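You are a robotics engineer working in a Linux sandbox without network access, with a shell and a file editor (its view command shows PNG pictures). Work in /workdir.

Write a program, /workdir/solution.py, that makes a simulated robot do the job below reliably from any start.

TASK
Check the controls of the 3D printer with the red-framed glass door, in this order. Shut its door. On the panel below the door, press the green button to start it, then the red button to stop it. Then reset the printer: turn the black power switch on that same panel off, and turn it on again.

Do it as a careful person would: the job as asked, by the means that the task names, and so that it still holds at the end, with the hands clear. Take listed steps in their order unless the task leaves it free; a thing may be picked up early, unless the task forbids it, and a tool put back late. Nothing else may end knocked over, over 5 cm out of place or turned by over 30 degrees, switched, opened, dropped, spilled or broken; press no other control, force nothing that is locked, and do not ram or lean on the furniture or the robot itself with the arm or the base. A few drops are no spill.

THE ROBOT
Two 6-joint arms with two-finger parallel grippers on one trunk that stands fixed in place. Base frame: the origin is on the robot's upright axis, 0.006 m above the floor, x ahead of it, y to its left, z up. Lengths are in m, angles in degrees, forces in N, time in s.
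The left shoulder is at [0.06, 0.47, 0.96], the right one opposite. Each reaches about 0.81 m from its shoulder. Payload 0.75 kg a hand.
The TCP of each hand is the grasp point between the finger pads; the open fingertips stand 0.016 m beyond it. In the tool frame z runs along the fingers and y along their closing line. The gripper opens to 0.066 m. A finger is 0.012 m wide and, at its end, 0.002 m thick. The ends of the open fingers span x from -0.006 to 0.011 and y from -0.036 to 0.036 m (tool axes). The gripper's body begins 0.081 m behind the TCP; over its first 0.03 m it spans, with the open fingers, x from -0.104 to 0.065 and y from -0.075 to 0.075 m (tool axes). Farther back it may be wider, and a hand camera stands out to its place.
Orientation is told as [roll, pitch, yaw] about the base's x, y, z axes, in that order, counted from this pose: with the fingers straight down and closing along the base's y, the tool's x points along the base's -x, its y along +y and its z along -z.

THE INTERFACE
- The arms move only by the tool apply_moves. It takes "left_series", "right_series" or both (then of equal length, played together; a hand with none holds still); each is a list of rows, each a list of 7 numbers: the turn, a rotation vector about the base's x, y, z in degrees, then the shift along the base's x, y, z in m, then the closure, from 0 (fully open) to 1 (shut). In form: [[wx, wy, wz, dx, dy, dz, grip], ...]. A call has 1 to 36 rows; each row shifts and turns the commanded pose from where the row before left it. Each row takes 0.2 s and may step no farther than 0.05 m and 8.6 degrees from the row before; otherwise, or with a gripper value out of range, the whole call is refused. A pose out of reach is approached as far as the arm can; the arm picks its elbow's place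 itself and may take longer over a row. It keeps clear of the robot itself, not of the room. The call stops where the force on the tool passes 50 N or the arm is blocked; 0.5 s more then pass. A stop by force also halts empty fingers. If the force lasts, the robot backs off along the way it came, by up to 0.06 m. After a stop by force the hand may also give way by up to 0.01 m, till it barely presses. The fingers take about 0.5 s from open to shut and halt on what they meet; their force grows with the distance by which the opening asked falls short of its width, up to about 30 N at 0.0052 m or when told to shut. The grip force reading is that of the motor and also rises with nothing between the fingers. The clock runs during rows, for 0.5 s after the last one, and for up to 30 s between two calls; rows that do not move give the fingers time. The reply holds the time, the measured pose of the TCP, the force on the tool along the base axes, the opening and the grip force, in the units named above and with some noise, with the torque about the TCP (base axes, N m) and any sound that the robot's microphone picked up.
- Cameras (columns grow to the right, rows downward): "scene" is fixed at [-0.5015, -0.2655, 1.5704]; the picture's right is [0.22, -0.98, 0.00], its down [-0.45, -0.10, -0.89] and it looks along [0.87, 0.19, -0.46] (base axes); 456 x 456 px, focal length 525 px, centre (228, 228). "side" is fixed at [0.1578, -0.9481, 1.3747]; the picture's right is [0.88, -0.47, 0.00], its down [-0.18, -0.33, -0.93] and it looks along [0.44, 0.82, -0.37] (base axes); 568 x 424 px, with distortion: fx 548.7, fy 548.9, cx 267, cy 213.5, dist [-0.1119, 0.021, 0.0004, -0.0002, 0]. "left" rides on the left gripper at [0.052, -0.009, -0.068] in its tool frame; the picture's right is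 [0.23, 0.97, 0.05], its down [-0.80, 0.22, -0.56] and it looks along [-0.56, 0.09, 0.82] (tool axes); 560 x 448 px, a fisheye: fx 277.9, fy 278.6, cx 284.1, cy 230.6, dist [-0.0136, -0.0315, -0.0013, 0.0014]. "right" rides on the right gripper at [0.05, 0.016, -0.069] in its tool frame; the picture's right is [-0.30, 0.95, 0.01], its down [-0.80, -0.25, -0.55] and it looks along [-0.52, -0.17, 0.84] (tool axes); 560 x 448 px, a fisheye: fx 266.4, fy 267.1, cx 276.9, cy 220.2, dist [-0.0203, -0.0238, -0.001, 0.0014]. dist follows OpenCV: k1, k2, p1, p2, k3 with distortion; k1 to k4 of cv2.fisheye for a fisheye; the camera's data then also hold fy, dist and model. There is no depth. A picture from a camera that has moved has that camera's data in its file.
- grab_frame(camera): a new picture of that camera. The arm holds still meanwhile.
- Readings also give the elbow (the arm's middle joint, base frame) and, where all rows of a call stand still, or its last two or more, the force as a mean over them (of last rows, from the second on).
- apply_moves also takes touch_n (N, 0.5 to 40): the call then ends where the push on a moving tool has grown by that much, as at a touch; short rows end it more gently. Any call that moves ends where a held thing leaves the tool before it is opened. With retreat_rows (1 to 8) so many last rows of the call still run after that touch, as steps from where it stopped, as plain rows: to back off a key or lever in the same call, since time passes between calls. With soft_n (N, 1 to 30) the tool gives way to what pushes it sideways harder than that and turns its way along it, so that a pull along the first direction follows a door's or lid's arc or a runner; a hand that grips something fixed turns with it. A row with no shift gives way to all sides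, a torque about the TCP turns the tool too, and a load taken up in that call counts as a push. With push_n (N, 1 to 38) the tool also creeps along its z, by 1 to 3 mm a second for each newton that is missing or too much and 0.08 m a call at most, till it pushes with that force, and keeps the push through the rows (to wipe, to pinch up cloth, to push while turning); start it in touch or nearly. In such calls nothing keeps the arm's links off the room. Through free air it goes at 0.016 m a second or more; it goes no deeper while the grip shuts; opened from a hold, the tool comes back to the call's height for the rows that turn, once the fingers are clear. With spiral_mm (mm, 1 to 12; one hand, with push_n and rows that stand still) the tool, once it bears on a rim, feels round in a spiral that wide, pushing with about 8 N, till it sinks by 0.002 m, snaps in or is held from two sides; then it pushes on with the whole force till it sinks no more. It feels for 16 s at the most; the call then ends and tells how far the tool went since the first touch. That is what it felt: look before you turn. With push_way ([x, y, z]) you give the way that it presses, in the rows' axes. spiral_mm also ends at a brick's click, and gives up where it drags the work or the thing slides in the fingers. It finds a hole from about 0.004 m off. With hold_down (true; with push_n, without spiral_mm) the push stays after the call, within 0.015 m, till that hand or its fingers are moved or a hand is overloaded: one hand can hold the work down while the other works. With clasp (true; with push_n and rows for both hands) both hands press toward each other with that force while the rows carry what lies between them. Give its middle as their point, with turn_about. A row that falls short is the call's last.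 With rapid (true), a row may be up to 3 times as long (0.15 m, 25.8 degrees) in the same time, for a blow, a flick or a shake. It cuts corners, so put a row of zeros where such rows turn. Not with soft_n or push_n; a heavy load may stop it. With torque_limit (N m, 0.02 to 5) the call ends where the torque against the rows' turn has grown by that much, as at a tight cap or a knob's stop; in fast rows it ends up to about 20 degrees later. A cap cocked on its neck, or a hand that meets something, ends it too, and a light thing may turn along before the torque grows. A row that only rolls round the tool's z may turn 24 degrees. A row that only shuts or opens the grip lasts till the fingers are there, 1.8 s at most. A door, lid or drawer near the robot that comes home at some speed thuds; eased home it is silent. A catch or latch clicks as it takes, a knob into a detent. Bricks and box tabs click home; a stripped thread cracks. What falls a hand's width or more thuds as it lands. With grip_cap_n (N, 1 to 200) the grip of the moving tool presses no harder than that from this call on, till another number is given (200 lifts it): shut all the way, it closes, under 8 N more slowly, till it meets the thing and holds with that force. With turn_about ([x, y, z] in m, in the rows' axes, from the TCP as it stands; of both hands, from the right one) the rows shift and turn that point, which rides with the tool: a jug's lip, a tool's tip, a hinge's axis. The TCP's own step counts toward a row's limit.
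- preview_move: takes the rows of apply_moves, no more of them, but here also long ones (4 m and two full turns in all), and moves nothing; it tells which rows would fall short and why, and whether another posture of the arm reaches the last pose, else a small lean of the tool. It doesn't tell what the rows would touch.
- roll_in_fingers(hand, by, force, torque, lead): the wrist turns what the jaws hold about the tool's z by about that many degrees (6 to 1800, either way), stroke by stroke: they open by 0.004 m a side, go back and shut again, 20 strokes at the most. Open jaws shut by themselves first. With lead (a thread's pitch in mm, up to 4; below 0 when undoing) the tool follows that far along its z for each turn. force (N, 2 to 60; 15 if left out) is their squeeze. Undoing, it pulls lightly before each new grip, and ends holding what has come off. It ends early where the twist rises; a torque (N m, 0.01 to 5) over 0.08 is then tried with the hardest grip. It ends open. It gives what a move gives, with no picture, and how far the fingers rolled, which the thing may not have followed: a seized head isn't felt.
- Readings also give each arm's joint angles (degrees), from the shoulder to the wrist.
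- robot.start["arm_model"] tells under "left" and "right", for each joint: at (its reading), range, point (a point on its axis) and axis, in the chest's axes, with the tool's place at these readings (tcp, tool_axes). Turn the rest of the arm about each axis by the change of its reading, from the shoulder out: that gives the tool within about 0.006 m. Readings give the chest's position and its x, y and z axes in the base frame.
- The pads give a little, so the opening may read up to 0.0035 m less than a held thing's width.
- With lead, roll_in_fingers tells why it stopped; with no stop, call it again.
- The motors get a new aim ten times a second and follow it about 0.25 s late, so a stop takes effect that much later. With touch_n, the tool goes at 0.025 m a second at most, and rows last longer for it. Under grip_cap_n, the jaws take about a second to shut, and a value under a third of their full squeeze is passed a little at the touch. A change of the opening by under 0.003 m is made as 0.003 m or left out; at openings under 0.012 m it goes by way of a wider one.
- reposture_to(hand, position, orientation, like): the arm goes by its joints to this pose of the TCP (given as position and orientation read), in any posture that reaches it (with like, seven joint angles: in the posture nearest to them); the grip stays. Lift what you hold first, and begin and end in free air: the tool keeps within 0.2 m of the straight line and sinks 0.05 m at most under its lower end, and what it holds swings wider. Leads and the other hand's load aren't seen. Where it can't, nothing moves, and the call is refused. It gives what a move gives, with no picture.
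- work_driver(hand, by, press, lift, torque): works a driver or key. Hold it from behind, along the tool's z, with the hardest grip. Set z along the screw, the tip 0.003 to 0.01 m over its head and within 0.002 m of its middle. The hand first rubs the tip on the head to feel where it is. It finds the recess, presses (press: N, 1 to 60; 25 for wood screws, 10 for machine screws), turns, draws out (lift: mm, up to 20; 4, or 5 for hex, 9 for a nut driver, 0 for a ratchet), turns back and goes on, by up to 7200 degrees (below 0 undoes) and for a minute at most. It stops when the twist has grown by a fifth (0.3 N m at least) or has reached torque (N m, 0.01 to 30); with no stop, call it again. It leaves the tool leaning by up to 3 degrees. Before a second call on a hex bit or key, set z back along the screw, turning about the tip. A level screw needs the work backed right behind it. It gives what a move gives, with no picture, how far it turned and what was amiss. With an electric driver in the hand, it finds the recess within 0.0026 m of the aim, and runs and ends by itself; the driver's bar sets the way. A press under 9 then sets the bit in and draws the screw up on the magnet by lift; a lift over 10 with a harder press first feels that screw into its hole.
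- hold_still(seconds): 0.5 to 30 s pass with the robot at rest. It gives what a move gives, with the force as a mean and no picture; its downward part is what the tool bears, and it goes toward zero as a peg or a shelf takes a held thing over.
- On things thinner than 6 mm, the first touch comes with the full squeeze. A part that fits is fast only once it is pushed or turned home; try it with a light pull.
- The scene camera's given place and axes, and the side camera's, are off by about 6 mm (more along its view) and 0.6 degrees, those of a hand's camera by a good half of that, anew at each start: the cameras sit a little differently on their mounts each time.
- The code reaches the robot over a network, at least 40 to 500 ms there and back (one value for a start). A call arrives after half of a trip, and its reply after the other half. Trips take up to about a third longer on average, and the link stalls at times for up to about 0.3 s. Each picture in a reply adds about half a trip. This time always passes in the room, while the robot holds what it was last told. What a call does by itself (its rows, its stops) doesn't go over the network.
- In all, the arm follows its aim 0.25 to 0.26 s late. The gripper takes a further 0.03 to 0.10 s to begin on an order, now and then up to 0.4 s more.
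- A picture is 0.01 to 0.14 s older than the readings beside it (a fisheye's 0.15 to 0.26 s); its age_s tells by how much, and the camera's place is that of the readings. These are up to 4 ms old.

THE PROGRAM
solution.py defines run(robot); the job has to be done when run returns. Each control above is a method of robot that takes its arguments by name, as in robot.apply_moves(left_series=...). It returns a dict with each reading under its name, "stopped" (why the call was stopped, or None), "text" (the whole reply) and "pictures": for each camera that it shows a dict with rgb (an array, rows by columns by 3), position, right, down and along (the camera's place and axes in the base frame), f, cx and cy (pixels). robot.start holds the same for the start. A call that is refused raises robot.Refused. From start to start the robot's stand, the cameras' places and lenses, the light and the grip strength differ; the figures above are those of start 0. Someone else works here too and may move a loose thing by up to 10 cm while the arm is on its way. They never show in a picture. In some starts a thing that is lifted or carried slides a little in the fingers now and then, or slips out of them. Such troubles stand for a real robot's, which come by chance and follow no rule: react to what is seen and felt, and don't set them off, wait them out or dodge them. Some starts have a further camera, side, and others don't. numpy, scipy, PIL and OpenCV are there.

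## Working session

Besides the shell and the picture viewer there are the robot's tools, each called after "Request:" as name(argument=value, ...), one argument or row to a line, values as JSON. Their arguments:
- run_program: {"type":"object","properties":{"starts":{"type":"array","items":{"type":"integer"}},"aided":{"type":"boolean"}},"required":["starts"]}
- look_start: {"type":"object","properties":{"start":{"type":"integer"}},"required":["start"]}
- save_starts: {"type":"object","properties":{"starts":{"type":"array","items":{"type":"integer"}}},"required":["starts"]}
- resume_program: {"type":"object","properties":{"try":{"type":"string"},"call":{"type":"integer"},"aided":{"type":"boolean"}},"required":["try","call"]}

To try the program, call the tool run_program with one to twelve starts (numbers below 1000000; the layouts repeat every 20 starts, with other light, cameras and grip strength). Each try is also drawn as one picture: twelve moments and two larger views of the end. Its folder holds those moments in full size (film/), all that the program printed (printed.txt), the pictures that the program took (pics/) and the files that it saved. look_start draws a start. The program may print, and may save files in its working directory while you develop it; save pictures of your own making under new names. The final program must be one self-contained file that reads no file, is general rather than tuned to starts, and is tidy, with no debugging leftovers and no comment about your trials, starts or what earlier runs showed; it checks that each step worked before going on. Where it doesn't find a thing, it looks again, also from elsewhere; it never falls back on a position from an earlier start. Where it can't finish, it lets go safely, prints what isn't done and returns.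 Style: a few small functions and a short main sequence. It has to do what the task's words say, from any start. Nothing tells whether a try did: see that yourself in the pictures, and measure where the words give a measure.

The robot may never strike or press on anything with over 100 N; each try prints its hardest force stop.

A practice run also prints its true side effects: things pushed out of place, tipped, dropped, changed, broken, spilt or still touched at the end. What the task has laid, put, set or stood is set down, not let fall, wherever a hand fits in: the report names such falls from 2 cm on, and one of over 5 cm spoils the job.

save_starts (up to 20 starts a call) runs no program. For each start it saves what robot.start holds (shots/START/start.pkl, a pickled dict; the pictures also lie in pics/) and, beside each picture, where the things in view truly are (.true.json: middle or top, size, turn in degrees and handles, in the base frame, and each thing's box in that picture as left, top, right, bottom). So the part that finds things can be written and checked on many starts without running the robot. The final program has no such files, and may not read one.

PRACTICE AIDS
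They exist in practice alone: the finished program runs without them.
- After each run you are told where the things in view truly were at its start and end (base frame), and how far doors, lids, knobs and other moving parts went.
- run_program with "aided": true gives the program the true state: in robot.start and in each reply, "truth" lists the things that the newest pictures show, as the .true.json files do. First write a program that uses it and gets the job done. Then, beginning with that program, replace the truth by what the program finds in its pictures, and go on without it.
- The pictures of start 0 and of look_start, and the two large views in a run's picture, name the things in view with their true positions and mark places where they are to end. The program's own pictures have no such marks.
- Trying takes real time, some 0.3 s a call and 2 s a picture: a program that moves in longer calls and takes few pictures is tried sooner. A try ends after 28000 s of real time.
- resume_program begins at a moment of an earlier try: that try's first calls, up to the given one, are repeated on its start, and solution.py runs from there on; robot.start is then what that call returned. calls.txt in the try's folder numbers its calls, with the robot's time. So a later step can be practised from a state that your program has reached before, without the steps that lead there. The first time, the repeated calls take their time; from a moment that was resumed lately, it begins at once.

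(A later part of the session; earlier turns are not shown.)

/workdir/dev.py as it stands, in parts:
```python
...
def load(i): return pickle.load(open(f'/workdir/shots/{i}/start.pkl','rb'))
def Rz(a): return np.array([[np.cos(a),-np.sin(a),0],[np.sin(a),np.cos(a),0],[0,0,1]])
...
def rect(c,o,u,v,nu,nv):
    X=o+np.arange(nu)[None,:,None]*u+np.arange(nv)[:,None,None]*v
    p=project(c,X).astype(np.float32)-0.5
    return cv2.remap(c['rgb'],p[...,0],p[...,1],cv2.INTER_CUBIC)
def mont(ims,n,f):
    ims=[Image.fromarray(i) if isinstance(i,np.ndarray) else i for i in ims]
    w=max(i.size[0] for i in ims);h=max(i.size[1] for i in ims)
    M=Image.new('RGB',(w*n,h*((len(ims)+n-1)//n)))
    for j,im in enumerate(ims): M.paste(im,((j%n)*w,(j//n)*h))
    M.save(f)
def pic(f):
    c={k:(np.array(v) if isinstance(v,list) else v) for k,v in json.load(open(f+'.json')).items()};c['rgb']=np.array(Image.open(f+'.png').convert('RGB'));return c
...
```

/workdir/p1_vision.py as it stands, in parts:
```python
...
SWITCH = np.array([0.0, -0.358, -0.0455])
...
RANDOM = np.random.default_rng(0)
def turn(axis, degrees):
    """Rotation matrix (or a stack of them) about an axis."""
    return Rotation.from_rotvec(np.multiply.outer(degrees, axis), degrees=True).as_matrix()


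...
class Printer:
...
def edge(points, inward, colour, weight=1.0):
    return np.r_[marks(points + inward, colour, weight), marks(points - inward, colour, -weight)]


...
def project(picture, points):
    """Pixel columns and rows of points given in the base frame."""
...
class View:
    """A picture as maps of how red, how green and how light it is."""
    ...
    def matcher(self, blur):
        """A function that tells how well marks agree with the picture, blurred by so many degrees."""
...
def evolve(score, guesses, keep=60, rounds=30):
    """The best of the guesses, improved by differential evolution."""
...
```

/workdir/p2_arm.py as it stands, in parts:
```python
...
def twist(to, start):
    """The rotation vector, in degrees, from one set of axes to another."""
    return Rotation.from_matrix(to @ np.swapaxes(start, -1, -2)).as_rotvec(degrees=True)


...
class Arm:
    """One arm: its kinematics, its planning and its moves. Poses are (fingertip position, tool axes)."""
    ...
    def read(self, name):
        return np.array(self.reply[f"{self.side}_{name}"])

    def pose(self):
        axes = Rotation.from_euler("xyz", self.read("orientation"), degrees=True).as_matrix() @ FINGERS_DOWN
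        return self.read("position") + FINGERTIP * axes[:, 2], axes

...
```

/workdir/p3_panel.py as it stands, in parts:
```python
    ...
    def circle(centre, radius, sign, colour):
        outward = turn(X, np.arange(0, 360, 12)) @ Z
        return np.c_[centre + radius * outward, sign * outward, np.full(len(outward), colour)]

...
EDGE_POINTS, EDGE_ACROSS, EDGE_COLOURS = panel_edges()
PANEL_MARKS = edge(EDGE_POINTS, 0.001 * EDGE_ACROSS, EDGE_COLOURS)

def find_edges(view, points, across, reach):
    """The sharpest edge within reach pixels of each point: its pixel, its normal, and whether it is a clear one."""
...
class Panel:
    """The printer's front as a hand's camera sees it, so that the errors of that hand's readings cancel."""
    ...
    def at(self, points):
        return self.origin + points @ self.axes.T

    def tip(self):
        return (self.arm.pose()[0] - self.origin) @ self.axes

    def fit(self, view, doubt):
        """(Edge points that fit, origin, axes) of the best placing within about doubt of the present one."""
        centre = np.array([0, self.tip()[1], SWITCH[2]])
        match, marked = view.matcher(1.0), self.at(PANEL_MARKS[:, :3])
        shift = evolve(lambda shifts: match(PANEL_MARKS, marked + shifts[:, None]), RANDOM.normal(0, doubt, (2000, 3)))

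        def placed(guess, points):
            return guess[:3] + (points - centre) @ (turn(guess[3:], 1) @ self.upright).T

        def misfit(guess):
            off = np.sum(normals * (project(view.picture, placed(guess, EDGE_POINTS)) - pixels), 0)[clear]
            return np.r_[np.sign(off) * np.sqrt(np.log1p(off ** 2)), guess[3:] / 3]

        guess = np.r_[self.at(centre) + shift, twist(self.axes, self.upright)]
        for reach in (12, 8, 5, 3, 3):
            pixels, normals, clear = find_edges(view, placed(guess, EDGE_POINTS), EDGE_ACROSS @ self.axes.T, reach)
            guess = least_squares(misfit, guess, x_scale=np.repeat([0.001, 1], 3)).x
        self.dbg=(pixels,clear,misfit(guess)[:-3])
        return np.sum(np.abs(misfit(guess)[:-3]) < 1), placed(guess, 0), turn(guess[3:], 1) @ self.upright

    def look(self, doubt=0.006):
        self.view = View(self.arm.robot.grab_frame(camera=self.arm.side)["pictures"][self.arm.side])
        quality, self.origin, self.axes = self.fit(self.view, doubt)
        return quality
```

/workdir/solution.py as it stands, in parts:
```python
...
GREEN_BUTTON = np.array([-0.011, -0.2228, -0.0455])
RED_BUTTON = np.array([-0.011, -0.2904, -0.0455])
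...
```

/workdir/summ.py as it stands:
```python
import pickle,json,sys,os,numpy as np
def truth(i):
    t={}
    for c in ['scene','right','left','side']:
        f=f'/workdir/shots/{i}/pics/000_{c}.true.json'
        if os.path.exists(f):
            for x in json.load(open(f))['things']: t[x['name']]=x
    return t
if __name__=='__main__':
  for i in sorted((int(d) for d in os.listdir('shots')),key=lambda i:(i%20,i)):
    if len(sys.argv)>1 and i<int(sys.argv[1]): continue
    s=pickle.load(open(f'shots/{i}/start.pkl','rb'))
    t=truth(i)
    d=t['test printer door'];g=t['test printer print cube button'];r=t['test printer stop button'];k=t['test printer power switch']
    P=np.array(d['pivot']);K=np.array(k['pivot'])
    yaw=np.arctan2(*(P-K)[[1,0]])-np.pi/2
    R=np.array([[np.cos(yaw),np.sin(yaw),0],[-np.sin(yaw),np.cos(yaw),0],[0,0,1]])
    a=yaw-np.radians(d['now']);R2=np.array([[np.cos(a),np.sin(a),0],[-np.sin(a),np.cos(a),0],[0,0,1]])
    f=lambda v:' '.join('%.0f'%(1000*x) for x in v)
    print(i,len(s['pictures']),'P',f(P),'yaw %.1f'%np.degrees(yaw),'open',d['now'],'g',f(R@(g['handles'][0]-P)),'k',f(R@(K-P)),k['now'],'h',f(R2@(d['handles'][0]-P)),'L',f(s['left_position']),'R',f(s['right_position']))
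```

View /workdir/pics/a.png

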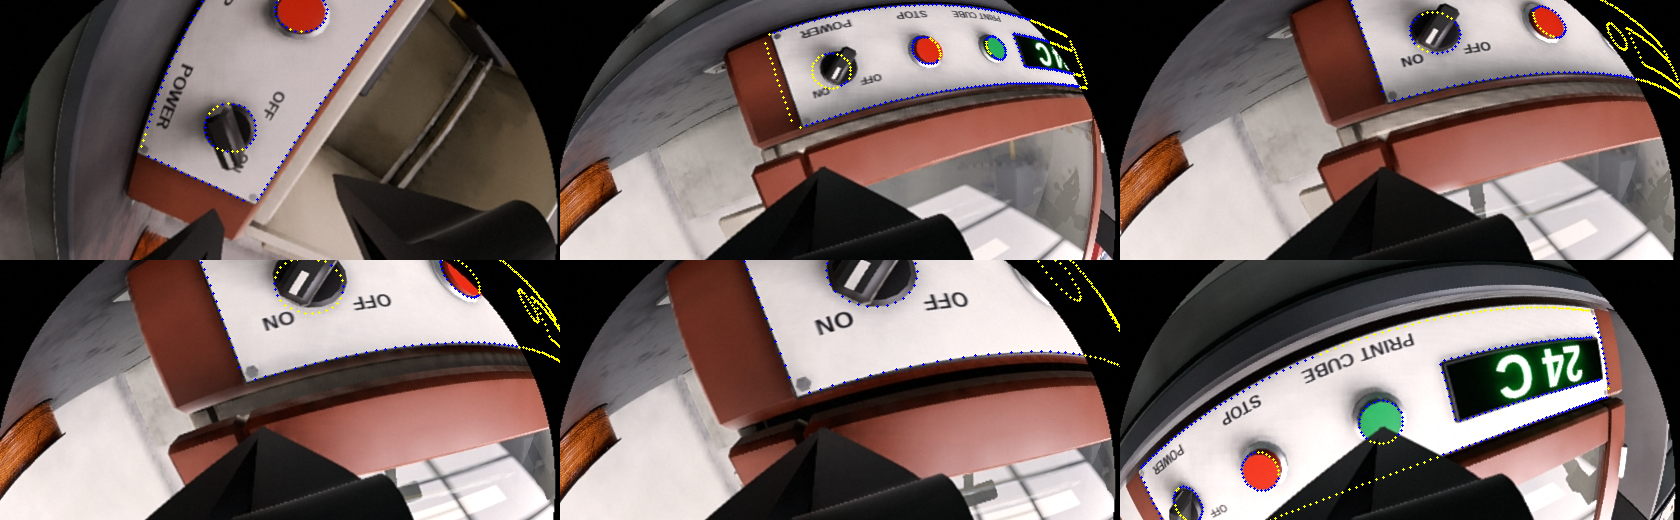

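```bash
cd /workdir && python3 - <<'E'
s=open('p3_panel.py').read()
a=s.index('    def fit(self, view, doubt):');b=s.index('    def look(')
s=s[:a]+'''    def fit(self, view, doubt):
        """(Which edge points fit, origin, axes) of the best placing within about doubt of the present one."""
        centre = np.array([0, self.tip()[1], SWITCH[2]])
        match = view.matcher(1.5)

        def placed(guess, points):
            return guess[..., None, :3] + (points - centre) @ self.upright.T @ turn(guess[..., 3:], -1)

        def score(guesses):
            return match(PANEL_MARKS, placed(guesses, PANEL_MARKS[:, :3])) - np.sum((guesses[:, 3:] / 4) ** 2, 1)

        def misfit(guess):
            off = np.sum(normals * (project(view.picture, placed(guess, EDGE_POINTS)) - pixels), 0)
            return np.r_[np.where(clear, np.sign(off) * np.sqrt(np.log1p(off ** 2)), 2), guess[3:] / 3]

        guess = np.r_[self.at(centre), twist(self.axes, self.upright)]
        guess = evolve(score, RANDOM.normal(guess, np.repeat([doubt, 3], 3), (2000, 6)), rounds=50)
        for reach in (8, 5, 3, 3):
            pixels, normals, clear = find_edges(view, placed(guess, EDGE_POINTS), EDGE_ACROSS @ self.axes.T, reach)
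            guess = least_squares(misfit, guess, x_scale=np.repeat([0.001, 1], 3)).x
        return np.abs(misfit(guess)[:-3]) < 1, placed(guess, np.zeros(3))[0], turn(guess[3:], 1) @ self.upright

'''+s[b:]
s=s.replace("PANEL_MARKS = edge(EDGE_POINTS, 0.001 * EDGE_ACROSS, EDGE_COLOURS)","PANEL_MARKS = edge(EDGE_POINTS, 0.004 * EDGE_ACROSS, EDGE_COLOURS, 0.5 + 1.5 * np.abs(EDGE_ACROSS[:, 1]))")
open('p3_panel.py','w').write(s)
E
cat > t_panel.py <<'E'
import os;os.environ['OMP_NUM_THREADS']='1';os.environ['OPENBLAS_NUM_THREADS']='1'
from dev import load,pose,pic,mont
import time,types,glob,sys
from PIL import Image
exec(''.join(open(f).read() for f in['p1_vision.py','p2_arm.py','p3_panel.py']))
np.set_printoptions(precision=1)
def toolpose(st,c):
    arm=Arm(types.SimpleNamespace(start=st),'right');tip,ax=arm.pose();c0=st['pictures']['right']
    M=lambda c:np.array([c['right'],c['down'],c['along']]).T
    R=M(c)@M(c0).T
    return c['position']+R@(tip-c0['position']),R@ax
if __name__=='__main__':
  ims=[]
  for run,i,n in[('003',0,99),('006',1,17),('004',8,1),('004',9,1)]:
    st=load(i);P,y,a=pose(i)
    for f in sorted(glob.glob(f'runs/{run}_start{i}/pics/*right.png'))[1:1+n]:
        c=pic(f[:-4]);tp=toolpose(st,c);res=[];v=View(c);K=P+turn(Z,np.degrees(y))@SWITCH;t0=time.time()
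        for k in range(4):
            pn=Panel(types.SimpleNamespace(pose=lambda:tp),Printer(P+RANDOM.normal(0,.01,3),np.degrees(y),0))
            q,pn.origin,pn.axes=pn.fit(v,.02);res.append((q.sum(),q,pn))
        _,q,pn=max(res,key=lambda r:r[0])
        print(i,f[-13:-10],[int(r[0]) for r in res],'tip',pn.tip()*1000,'dev',np.array([np.linalg.norm(r[2].tip()-pn.tip()) for r in res])*1000,'shift',(pn.at(pn.tip())-(P+pn.upright@pn.tip()))*1000,'rot',twist(pn.axes,pn.upright))
        im=c['rgb'].copy()
        for p,ok in zip(project(c,pn.at(EDGE_POINTS)).T,q): cv2.circle(im,(int(p[0]+.5),int(p[1]+.5)),1,(0,0,255) if ok else (255,255,0),-1)
        ims.append(im[:280])
  print(time.time()-t0)
  mont([ims[k] for k in eval(sys.argv[1])],3,'pics/a.png')
E
python3 t_panel.py 1,2,8,13,15,25; cat find.log
```

```text
0 004 [316, 316, 316, 317] tip [-173.4 -241.    22. ] dev [0.1 0.1 0.1 0. ] shift [ 8.7 13.5  3.6] rot [1.8 7.3 0.1]
0 007 [271, 271, 269, 272] tip [ -77.9 -239.2  -28.4] dev [0.  0.  0.1 0. ] shift [ 11.9  11.  -18.3] rot [ 3.4 -0.6  1.2]
0 012 [244, 245, 247, 243] tip [ -55.5 -232.3  -30.7] dev [0. 0. 0. 0.] shift [ 12.4  10.9 -16.2] rot [3.3 0.4 1.3]
0 016 [241, 239, 240, 240] tip [ -51.9 -234.   -29.5] dev [0. 0. 0. 0.] shift [ 12.6  10.8 -16.1] rot [3.3 0.2 1.3]
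0 020 [221, 221, 221, 222] tip [ -56.1 -298.8  -29.3] dev [0.  0.1 0.  0. ] shift [ 11.1   8.9 -18. ] rot [ 3.1 -0.7  1.5]
0 023 [195, 195, 195, 196] tip [ -37.1 -299.9  -16.2] dev [0. 0. 0. 0.] shift [ 10.    9.6 -17. ] rot [ 2.9 -0.   1.7]
0 028 [194, 194, 194, 194] tip [ -64.6 -365.1  -24.1] dev [0.  0.1 0.  0. ] shift [ 10.2   8.2 -20.1] rot [ 3.2 -0.9  1.2]
0 033 [96, 94, 92, 91] tip [ -47.5 -362.6  -15.6] dev [0.  0.3 0.1 0.5] shift [ 11.9   7.7 -13.3] rot [2.6 1.  4.5]
1 040 [231, 230, 232, 231] tip [ -94.1 -378.9   14.3] dev [0.4 0.5 0.  0.5] shift [-15.1   9.2 -14.4] rot [ 1.1 -4.2  1.7]
1 042 [90, 90, 90, 90] tip [ -55.4 -393.    21.4] dev [0.  0.  0.2 0.2] shift [ -8.9  15.9 -13.9] rot [ 1.4 -7.8  3.2]
1 045 [60, 61, 60, 60] tip [ -17.2 -387.1   14.7] dev [1.  0.  1.3 0.4] shift [-0.6 15.9 -5.6] rot [ 1.2 -5.   2.9]
1 047 [47, 51, 47, 47] tip [   4.9 -390.6   13. ] dev [8.  0.  7.8 7.7] shift [-4.5 19.1 -4.8] rot [-0.3 -3.8 11.1]
1 052 [226, 226, 225, 226] tip [ -49.5 -223.3  -41. ] dev [0.  0.1 0.1 0. ] shift [-4.5 17.4 -9.8] rot [ 1.6 -3.8  2.5]
1 055 [198, 199, 197, 197] tip [ -24.9 -219.8  -47.6] dev [0. 0. 0. 0.] shift [-3.5 16.7 -7.1] rot [ 1.4 -2.5  2.6]
1 058 [197, 199, 193, 198] tip [  -7.7 -222.5  -45.8] dev [0. 0. 0. 0.] shift [-4.  16.2 -7. ] rot [ 1.  -1.8  3. ]
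1 062 [176, 176, 176, 177] tip [ -44.7 -227.3  -54.6] dev [0. 0. 0. 0.] shift [-4.  16.3 -7.9] rot [ 1.5 -1.4  2.9]
1 066 [185, 183, 184, 184] tip [ -45.6 -227.3  -54.8] dev [0.  0.  0.1 0. ] shift [-3.  16.2 -7.7] rot [ 1.5 -1.2  2.9]
1 068 [229, 228, 228, 224] tip [ -42.5 -285.7  -52.6] dev [0.  0.3 0.3 0.3] shift [-2.  15.9 -9.3] rot [ 1.3 -1.7  3.6]
1 070 [86, 89, 88, 90] tip [ -26.4 -292.2  -49.2] dev [0.7 0.2 0.1 0. ] shift [  3.1  17.5 -12.1] rot [ 3.8 -8.   1.1]
1 074 [60, 39, 122, 49] tip [ -39.1 -327.8  -93. ] dev [111.3 109.4   0.  111.8] shift [29.4 54.4 31.7] rot [0.6 2.  4.1]
1 078 [170, 172, 170, 170] tip [ -39.  -288.9  -56.8] dev [0. 0. 0. 0.] shift [-2.5 15.7 -8.6] rot [ 1.2 -0.1  3.6]
1 081 [173, 173, 173, 172] tip [ -40.  -289.1  -56.8] dev [0. 0. 0. 0.] shift [-1.8 15.9 -8.5] rot [ 1.2 -0.3  3.6]
1 085 [126, 126, 126, 126] tip [ -65.6 -355.1  -65.7] dev [0.  0.2 0.2 0.2] shift [  2.7  14.6 -11.4] rot [ 1.6 -2.4  3.6]
1 087 [90, 91, 91, 90] tip [ -47.6 -359.2  -52.6] dev [0.1 0.  0.  0. ] shift [  1.8  17.4 -10.1] rot [ 0.3 -2.4  5.9]
1 090 [88, 90, 87, 87] tip [ -47.9 -356.1  -50. ] dev [0.1 0.  0.  0. ] shift [  2.1  17.4 -10.5] rot [-0.1 -2.   5.9]
8 014 [242, 235, 236, 225] tip [ -70.8 -326.9  -40.8] dev [0.  0.3 0.3 0.3] shift [-19.    2.2   0.1] rot [ 0.2 -7.3 -0.4]
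9 014 [225, 224, 225, 225] tip [ -71.4 -318.8   -3.2] dev [0.  0.2 0.3 0.1] shift [-21.8 -12.4  -8.1] rot [-1.9 -2.6 -5.6]
1.8909196853637695
```

View /workdir/pics/a.png

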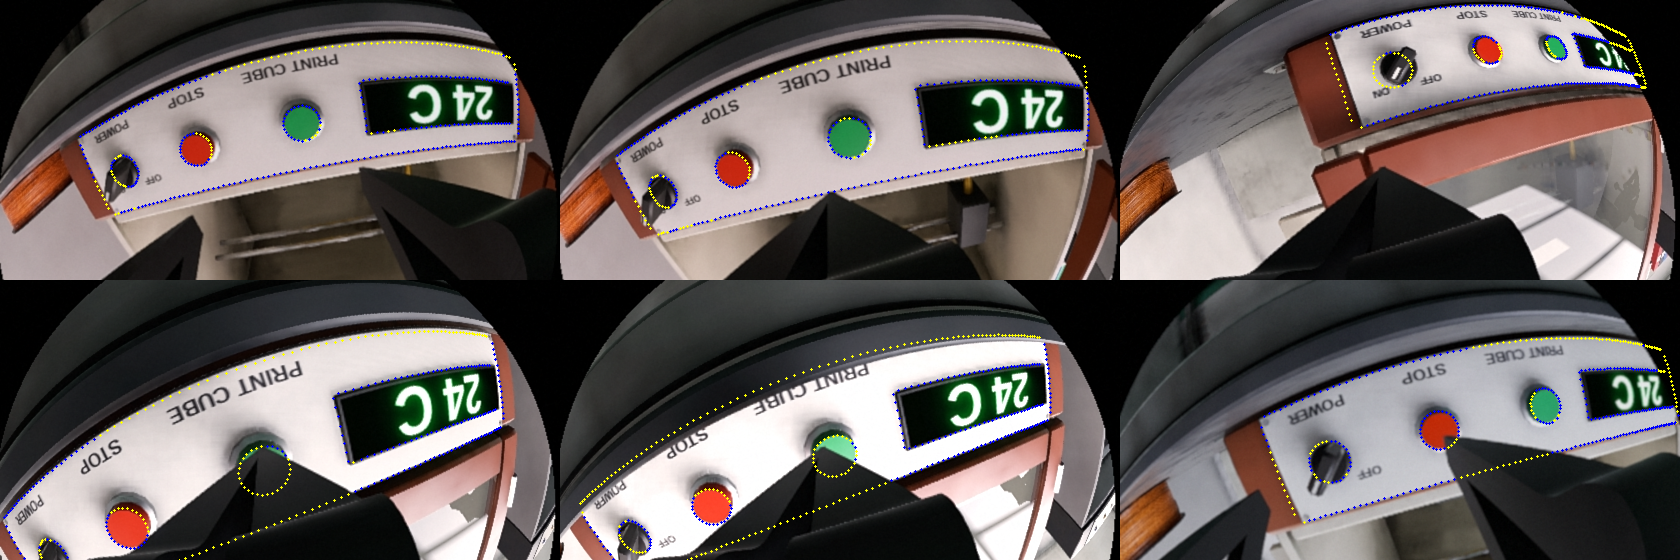

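```bash
cd /workdir && cat > t_rect.py <<'E'
from t_panel import *
from dev import rect
ims=[]
for run,i,k in[('003',0,4),('003',0,7),('006',1,40),('006',1,52),('004',8,14),('004',9,14)]:
    st=load(i);P,y,a=pose(i)
    c=pic(f'runs/{run}_start{i}/pics/{k:03d}_right');tp=toolpose(st,c)
    pn=Panel(types.SimpleNamespace(pose=lambda:tp),Printer(P,np.degrees(y),0))
    q,pn.origin,pn.axes=pn.fit(View(c),.02)
    print(i,k,(c['position']-pn.origin)@pn.axes*1000)
    s=.0005
    im=rect(c,pn.at(np.array([0,0,0])),-pn.axes[:,1]*s,-pn.axes[:,2]*s,860,220).copy()
    for p,ok in zip(EDGE_POINTS,q):
        if abs(p[0])<.002: cv2.circle(im,(int(-p[1]/s+.5),int(-p[2]/s+.5)),1,(0,0,255) if ok else (255,255,0),-1)
    ims.append(im)
mont(ims,2,'pics/a.png')
E
python3 t_rect.py
```

```text
0 4 [-274.3 -241.1   19. ]
0 7 [-163.5 -222.9  -79.4]
1 40 [-190.9 -376.6  -13.4]
1 52 [-142.9 -229.7  -79.5]
8 14 [-166.2 -305.   -64.2]
9 14 [-161.8 -307.1  -39.9]
```

View /workdir/pics/a.png

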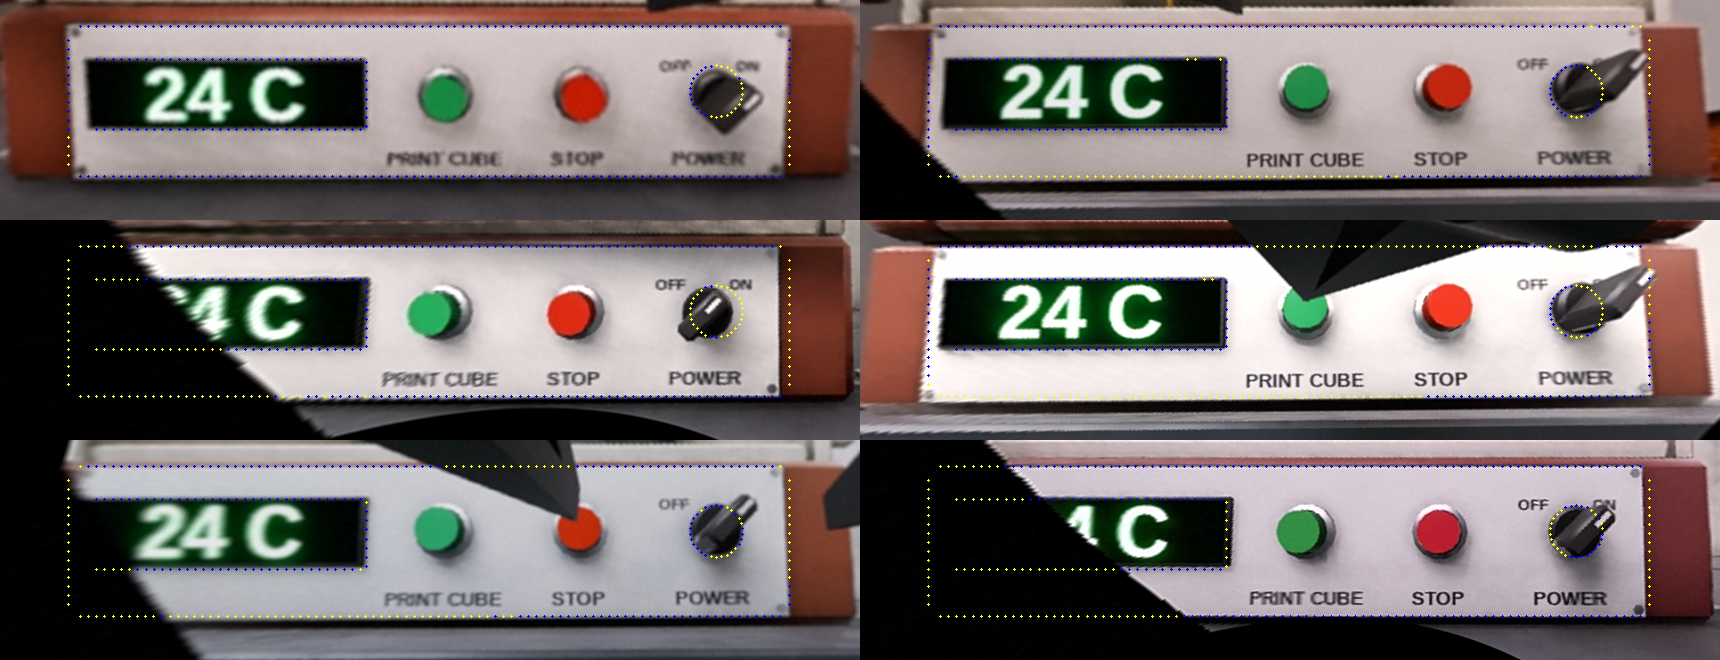

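```bash
cd /workdir && cat > t_ba.py <<'E'
from t_panel import *
from dev import rect
from scipy.sparse import lil_matrix
L=[('003',0,k) for k in(4,7,12,16,20,23,28,33)]+[('006',1,k) for k in(40,42,52,55,68)]+[('004',8,14),('004',9,14)]
def model(m):
    def line(x,y0, z0, y1, z1, across, n):
        return np.linspace([x, y0, z0], [x, y1, z1], n)
    def circle(centre, radius):
        return centre + radius * (turn(X, np.arange(0, 360, 12)) @ Z)
    bx,br,sr,y0,y1,z0,z1,dz0,dz1,dy,px,dx,br2=m
    n=lambda l:int(l/.004)
    return np.concatenate([circle(GREEN_BUTTON*[0,1,1]+bx*X,br),circle(RED_BUTTON*[0,1,1]+bx*X,br2),circle(SWITCH-.001*X,sr),
      line(px,y0,-.02,y0,-.082,0,n(.062)),line(px,y1,-.02,y1,-.082,0,n(.062)),line(px,-.04,z0,-.39,z0,0,n(.35)),line(px,-.04,z1,-.39,z1,0,n(.35)),
      line(px,-.048,dz0,-.18,dz0,0,33),line(dx,-.048,dz1,-.18,dz1,0,33),line(px,dy,-.031,dy,-.063,0,8)])
m=m0=np.array([-.01,.0107,.013,-.3945,-.0338,-.090,-.0125,-.0644,-.0293,-.1835,0,-.002,.0107])
assert len(model(m))==len(EDGE_POINTS),(len(model(m)),len(EDGE_POINTS))
V=[];G=[];U=[]
for run,i,k in L:
    st=load(i);P,y,a=pose(i)
    c=pic(f'runs/{run}_start{i}/pics/{k:03d}_right');tp=toolpose(st,c)
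    pn=Panel(types.SimpleNamespace(pose=lambda:tp),Printer(P,np.degrees(y),0))
    v=View(c);q,o,ax=pn.fit(v,.02);V.append(v);U.append(pn.upright);G.append(np.r_[o+ax@RED_BUTTON,twist(ax,pn.upright)])
G=np.array(G)
pl=lambda g,u,p:g[:3]+(p-RED_BUTTON)@(turn(g[3:],1)@u).T
for reach,sc in((14,5),(12,4),(8,2),(5,1),(3,.7),(3,.5)):
    E=[find_edges(v,pl(g,u,model(m)),EDGE_ACROSS@u.T,reach) for v,g,u in zip(V,G,U)]
    def res(x):
        M=model(x[:13]);r=[]
        for v,g,u,(p,nn,cl) in zip(V,x[13:].reshape(-1,6),U,E):
            off=np.sum(nn*(project(v.picture,pl(g,u,M))-p),0)[cl]/sc
            r+= [np.sign(off)*np.sqrt(np.log1p(off**2)),g[3:]/10]
        return np.concatenate(r+[(x[:13]-m0)/.002])
    f=least_squares(res,np.r_[m,G.ravel()],x_scale=np.r_[[.001]*13,np.tile(np.repeat([.001,1],3),len(L))],max_nfev=25)
    m=f.x[:13];G=f.x[13:].reshape(-1,6);print(reach,round(f.cost),len(f.fun),m*1000)
print(G[:,3:].T)
ims=[]
for j in(0,1,8,10,13,14):
    s=.0005;g,u=G[j],U[j];ax=turn(g[3:],1)@u
    im=rect(V[j].picture,pl(g,u,np.zeros(3)),-ax[:,1]*s,-ax[:,2]*s,860,220).copy()
    for p in model(m):
        if abs(p[0])<.004: cv2.circle(im,(int(-p[1]/s+.5),int(-p[2]/s+.5)),1,(0,0,255),-1)
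    ims.append(im)
mont(ims,2,'pics/a.png')
E
python3 t_ba.py; cat find.log
```

```text
14 340 4400 [  -3.8   10.9   13.3 -395.   -37.3  -89.3   -8.4  -63.7  -30.5 -183.3    2.9   -3.9   11.5]
12 394 4367 [  -3.2   11.    13.3 -394.2  -38.2  -89.1   -8.   -63.7  -30.4 -183.7    2.1   -3.7   11.6]
8 593 4275 [  -3.3   11.    13.3 -393.8  -39.3  -89.1   -7.4  -63.6  -31.4 -183.9    1.    -7.2   11.6]
5 885 4092 [  -3.8   10.9   13.1 -393.6  -40.1  -89.1   -7.2  -63.8  -32.2 -183.9   -0.3   -9.3   11.5]
3 649 3696 [  -3.9   10.8   13.  -393.4  -40.6  -89.1   -6.8  -63.9  -32.6 -183.9   -0.8  -10.2   11.4]
3 852 3667 [  -4.    10.7   12.9 -393.1  -40.6  -89.1   -6.4  -63.9  -32.6 -183.9   -1.   -10.2   11.4]
[[ 2.6  3.1  2.8  2.8  3.   2.8  2.8  2.8  0.2  0.1  0.7  0.7  0.7 -2.2 20.4]
 [-8.1 -3.4  0.   0.2 -0.3  0.3  0.9 10.9 31.5 23.3 12.1  9.1  8.5 14.4 13.5]
 [ 0.4  1.9  2.1  2.   1.6  1.9  1.8  1.5  4.1  5.8  3.4  3.2  3.9  0.3 -5.3]]
```

View /workdir/pics/a.png

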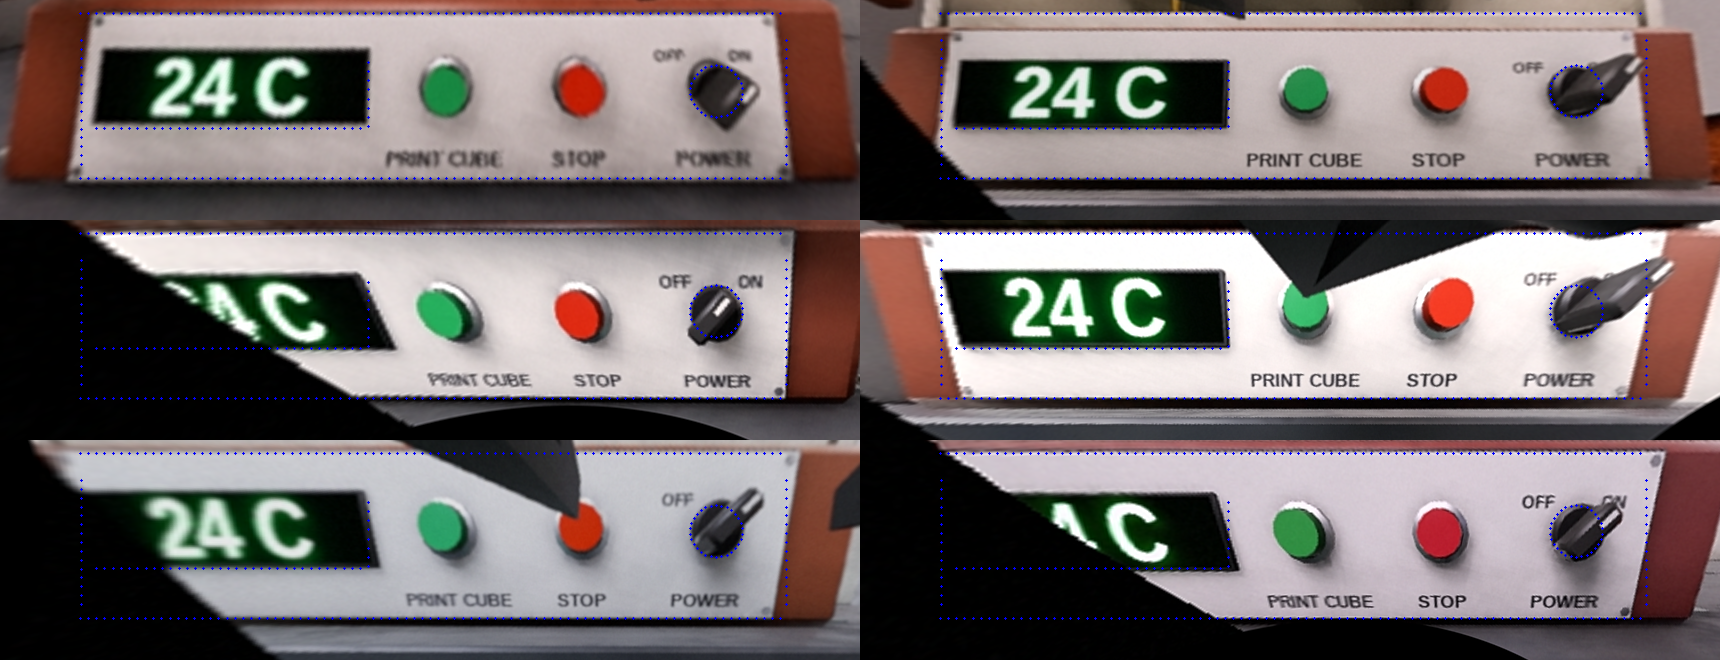

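```bash
cd /workdir && cat > t_ba.py <<'E'
from t_panel import *
from dev import rect
L=[('003',0,k) for k in(4,7,12,16)]+[('006',1,k) for k in(52,55)]+[('003',0,20),('006',1,68),('004',8,14),('004',9,14)]
def model(m,eye):
    def line(y0, z0, y1, z1, n,out,x0,x1):
        p=np.linspace([0, y0, z0], [0, y1, z1], n);p[:,0]=np.where((eye-p)@out>0,x0,x1);return p
    def circle(centre, radius,x0,x1):
        out=turn(X, np.arange(0, 360, 12)) @ Z;p=centre + radius * out;p[:,0]=np.where(np.sum((eye-p)*out,1)>0,x0,x1);return p
    bx,br,sr,y0,y1,z0,z1,dz0,dz1,dy,px,dx,br2,bx0,sx=m
    n=lambda l:int(l/.004)
    return np.concatenate([circle(GREEN_BUTTON,br,bx0,-.011),circle(RED_BUTTON,br2,bx,-.011),circle(SWITCH,sr,px,sx),
      line(y0,-.02,y0,-.082,n(.062),-Y,px,px),line(y1,-.02,y1,-.082,n(.062),Y,px,px),line(-.04,z0,-.39,z0,n(.35),-Z,px,px),line(-.04,z1,-.39,z1,n(.35),Z,px,px),
      line(-.048,dz0,-.18,dz0,33,-Z,px,dx),line(-.048,dz1,-.18,dz1,33,Z,px,dx),line(dy,-.031,dy,-.063,8,-Y,px,dx)])
m=m0=np.array([-.006,.0107,.013,-.3945,-.0338,-.0895,-.0131,-.0644,-.0293,-.1835,0,-.002,.0107,-.008,-.003]);N=len(m)
V=[];G=[];U=[]
for run,i,k in L:
    st=load(i);P,y,a=pose(i)
    c=pic(f'runs/{run}_start{i}/pics/{k:03d}_right');tp=toolpose(st,c)
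    pn=Panel(types.SimpleNamespace(pose=lambda:tp),Printer(P,np.degrees(y),0))
    v=View(c);q,o,ax=pn.fit(v,.02);V.append(v);U.append(pn.upright);G.append(np.r_[o+ax@RED_BUTTON,twist(ax,pn.upright)])
G=np.array(G)
pl=lambda g,u,p:g[:3]+(p-RED_BUTTON)@(turn(g[3:],1)@u).T
eyes=[(v.picture['position']-g[:3])@(turn(g[3:],1)@u)+RED_BUTTON for v,g,u in zip(V,G,U)]
W=np.where(np.abs(EDGE_ACROSS[:,2])>.999,.5,1)
for reach,sc in((6,3),(6,2),(5,1),(3,.7),(3,.5)):
    E=[find_edges(v,pl(g,u,model(m,e)),EDGE_ACROSS@u.T,reach) for v,g,u,e in zip(V,G,U,eyes)]
    def res(x):
        r=[]
        for v,g,u,(p,nn,cl),e in zip(V,x[N:].reshape(-1,6),U,E,eyes):
            off=np.sum(nn*(project(v.picture,pl(g,u,model(x[:N],e)))-p),0)[cl]/sc
            r+= [W[cl]*np.sign(off)*np.sqrt(np.log1p(off**2)),g[3:]/10]
        return np.concatenate(r+[(x[:N]-m0)/.001])
    f=least_squares(res,np.r_[m,G.ravel()],x_scale=np.r_[[.001]*N,np.tile(np.repeat([.001,1],3),len(L))],max_nfev=25)
    m=f.x[:N];G=f.x[N:].reshape(-1,6);print(reach,round(f.cost),len(f.fun),m*1000)
print(G[:,3:].T)
ims=[]
for j in(0,1,4,6,8,9):
    s=.0005;g,u=G[j],U[j];ax=turn(g[3:],1)@u
    im=rect(V[j].picture,pl(g,u,m[10]*X),-ax[:,1]*s,-ax[:,2]*s,860,220).copy()
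    for p in model(m,eyes[j])[60:]:
        cv2.circle(im,(int(-p[1]/s+.5),int(-p[2]/s+.5)),1,(0,0,255),-1)
    ims.append(im)
mont(ims,2,'pics/a.png')
E
python3 t_ba.py; cat find.log
```

```text
6 57 3240 [  -4.9   10.4   12.5 -393.3  -34.1  -88.8  -12.2  -63.4  -28.1 -182.9   -1.4   -2.6   10.9   -6.4   -5.5]
6 96 3252 [  -4.8   10.4   12.4 -393.4  -34.7  -88.7  -11.9  -63.4  -27.9 -182.9   -1.5   -2.7   10.9   -5.9   -6.3]
5 179 3221 [  -4.8   10.3   12.4 -393.5  -36.2  -88.7  -11.8  -63.3  -28.  -183.1   -1.7   -3.    10.9   -5.5   -6.8]
3 203 3182 [  -4.8   10.3   12.4 -393.5  -37.2  -88.6  -11.9  -63.3  -28.1 -183.3   -1.9   -3.1   10.9   -5.2   -6.7]
3 303 3178 [  -4.8   10.2   12.4 -393.5  -38.   -88.6  -12.   -63.3  -28.2 -183.4   -1.9   -3.3   10.9   -5.    -6.8]
[[ 2.1  2.7  2.6  2.6  1.   0.8  2.9  1.  -0.5 -0.4]
 [ 3.1  2.9  3.6  3.7 -0.5 -0.2  3.7  1.  -3.6 -1.5]
 [ 0.6  2.1  2.2  2.1  3.1  3.1  1.7  3.6 -0.2 -5.7]]
rms [  6.   8.   7.  13.   1.  13. 123.  13.] 
max [ 16.  21.  19.  70.   3.  29. 175.  30.] scores [ 79.  84.  86.  88. 101. 105. 106. 107.]
7 [ 14.  12.   6. -69.   3.  23. 114.  17.]
23 [  2. -17.   7.  -0.   2.  29. 122.  13.]
30 [  2. -21.  13.  -1.   1.  28. 101.   9.]
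50 [-16.  12. -13.   0.  -0.  27. 116.   9.]
51 [ -2.   9. -18. -70.   2.  18. 107.  17.]
rms [  4.   5.   6.   9.   0.   9. 192.  18.] 
max [  9.  13.  30.  68.   1.  30. 253.  35.] scores [133. 135. 147. 153. 157. 164. 167. 168.]
51 [ -1.   9. -30. -68.   1.  30. 147.  23.]
```

View /workdir/pics/a.png

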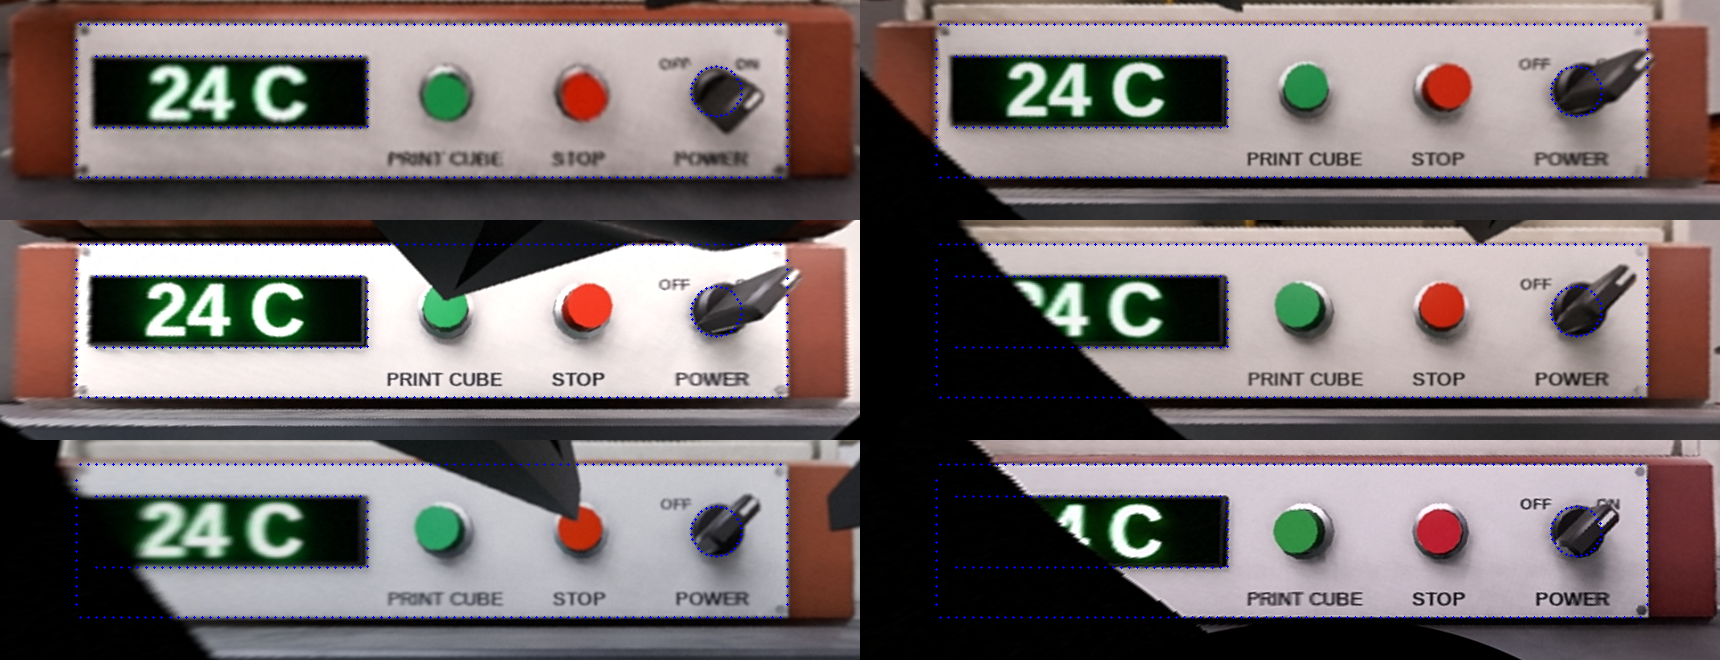

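```bash
cd /workdir && cat > t_show.py <<'E'
from dev import *
import p1_vision as V,sys
ims=[]
for i in eval(sys.argv[1]):
    P,y,a=pose(i);pics=load(i)['pictures']
    for c in('scene','side','right'):
        im=pics[c]['rgb']
        if c!='right':
            u,v=V.project(pics[c],P+Rz(y)@[-.1,-.15,.15]).astype(int);u=np.clip(u,130,im.shape[1]-130);v=np.clip(v,130,im.shape[0]-130)
            im=im[v-130:v+130,u-130:u+130]
        ims.append(cv2.resize(im,(400,400),interpolation=cv2.INTER_CUBIC))
mont(ims,3,'pics/a.png')
E
python3 t_show.py 7,51,40
```

```text
(no output)
```

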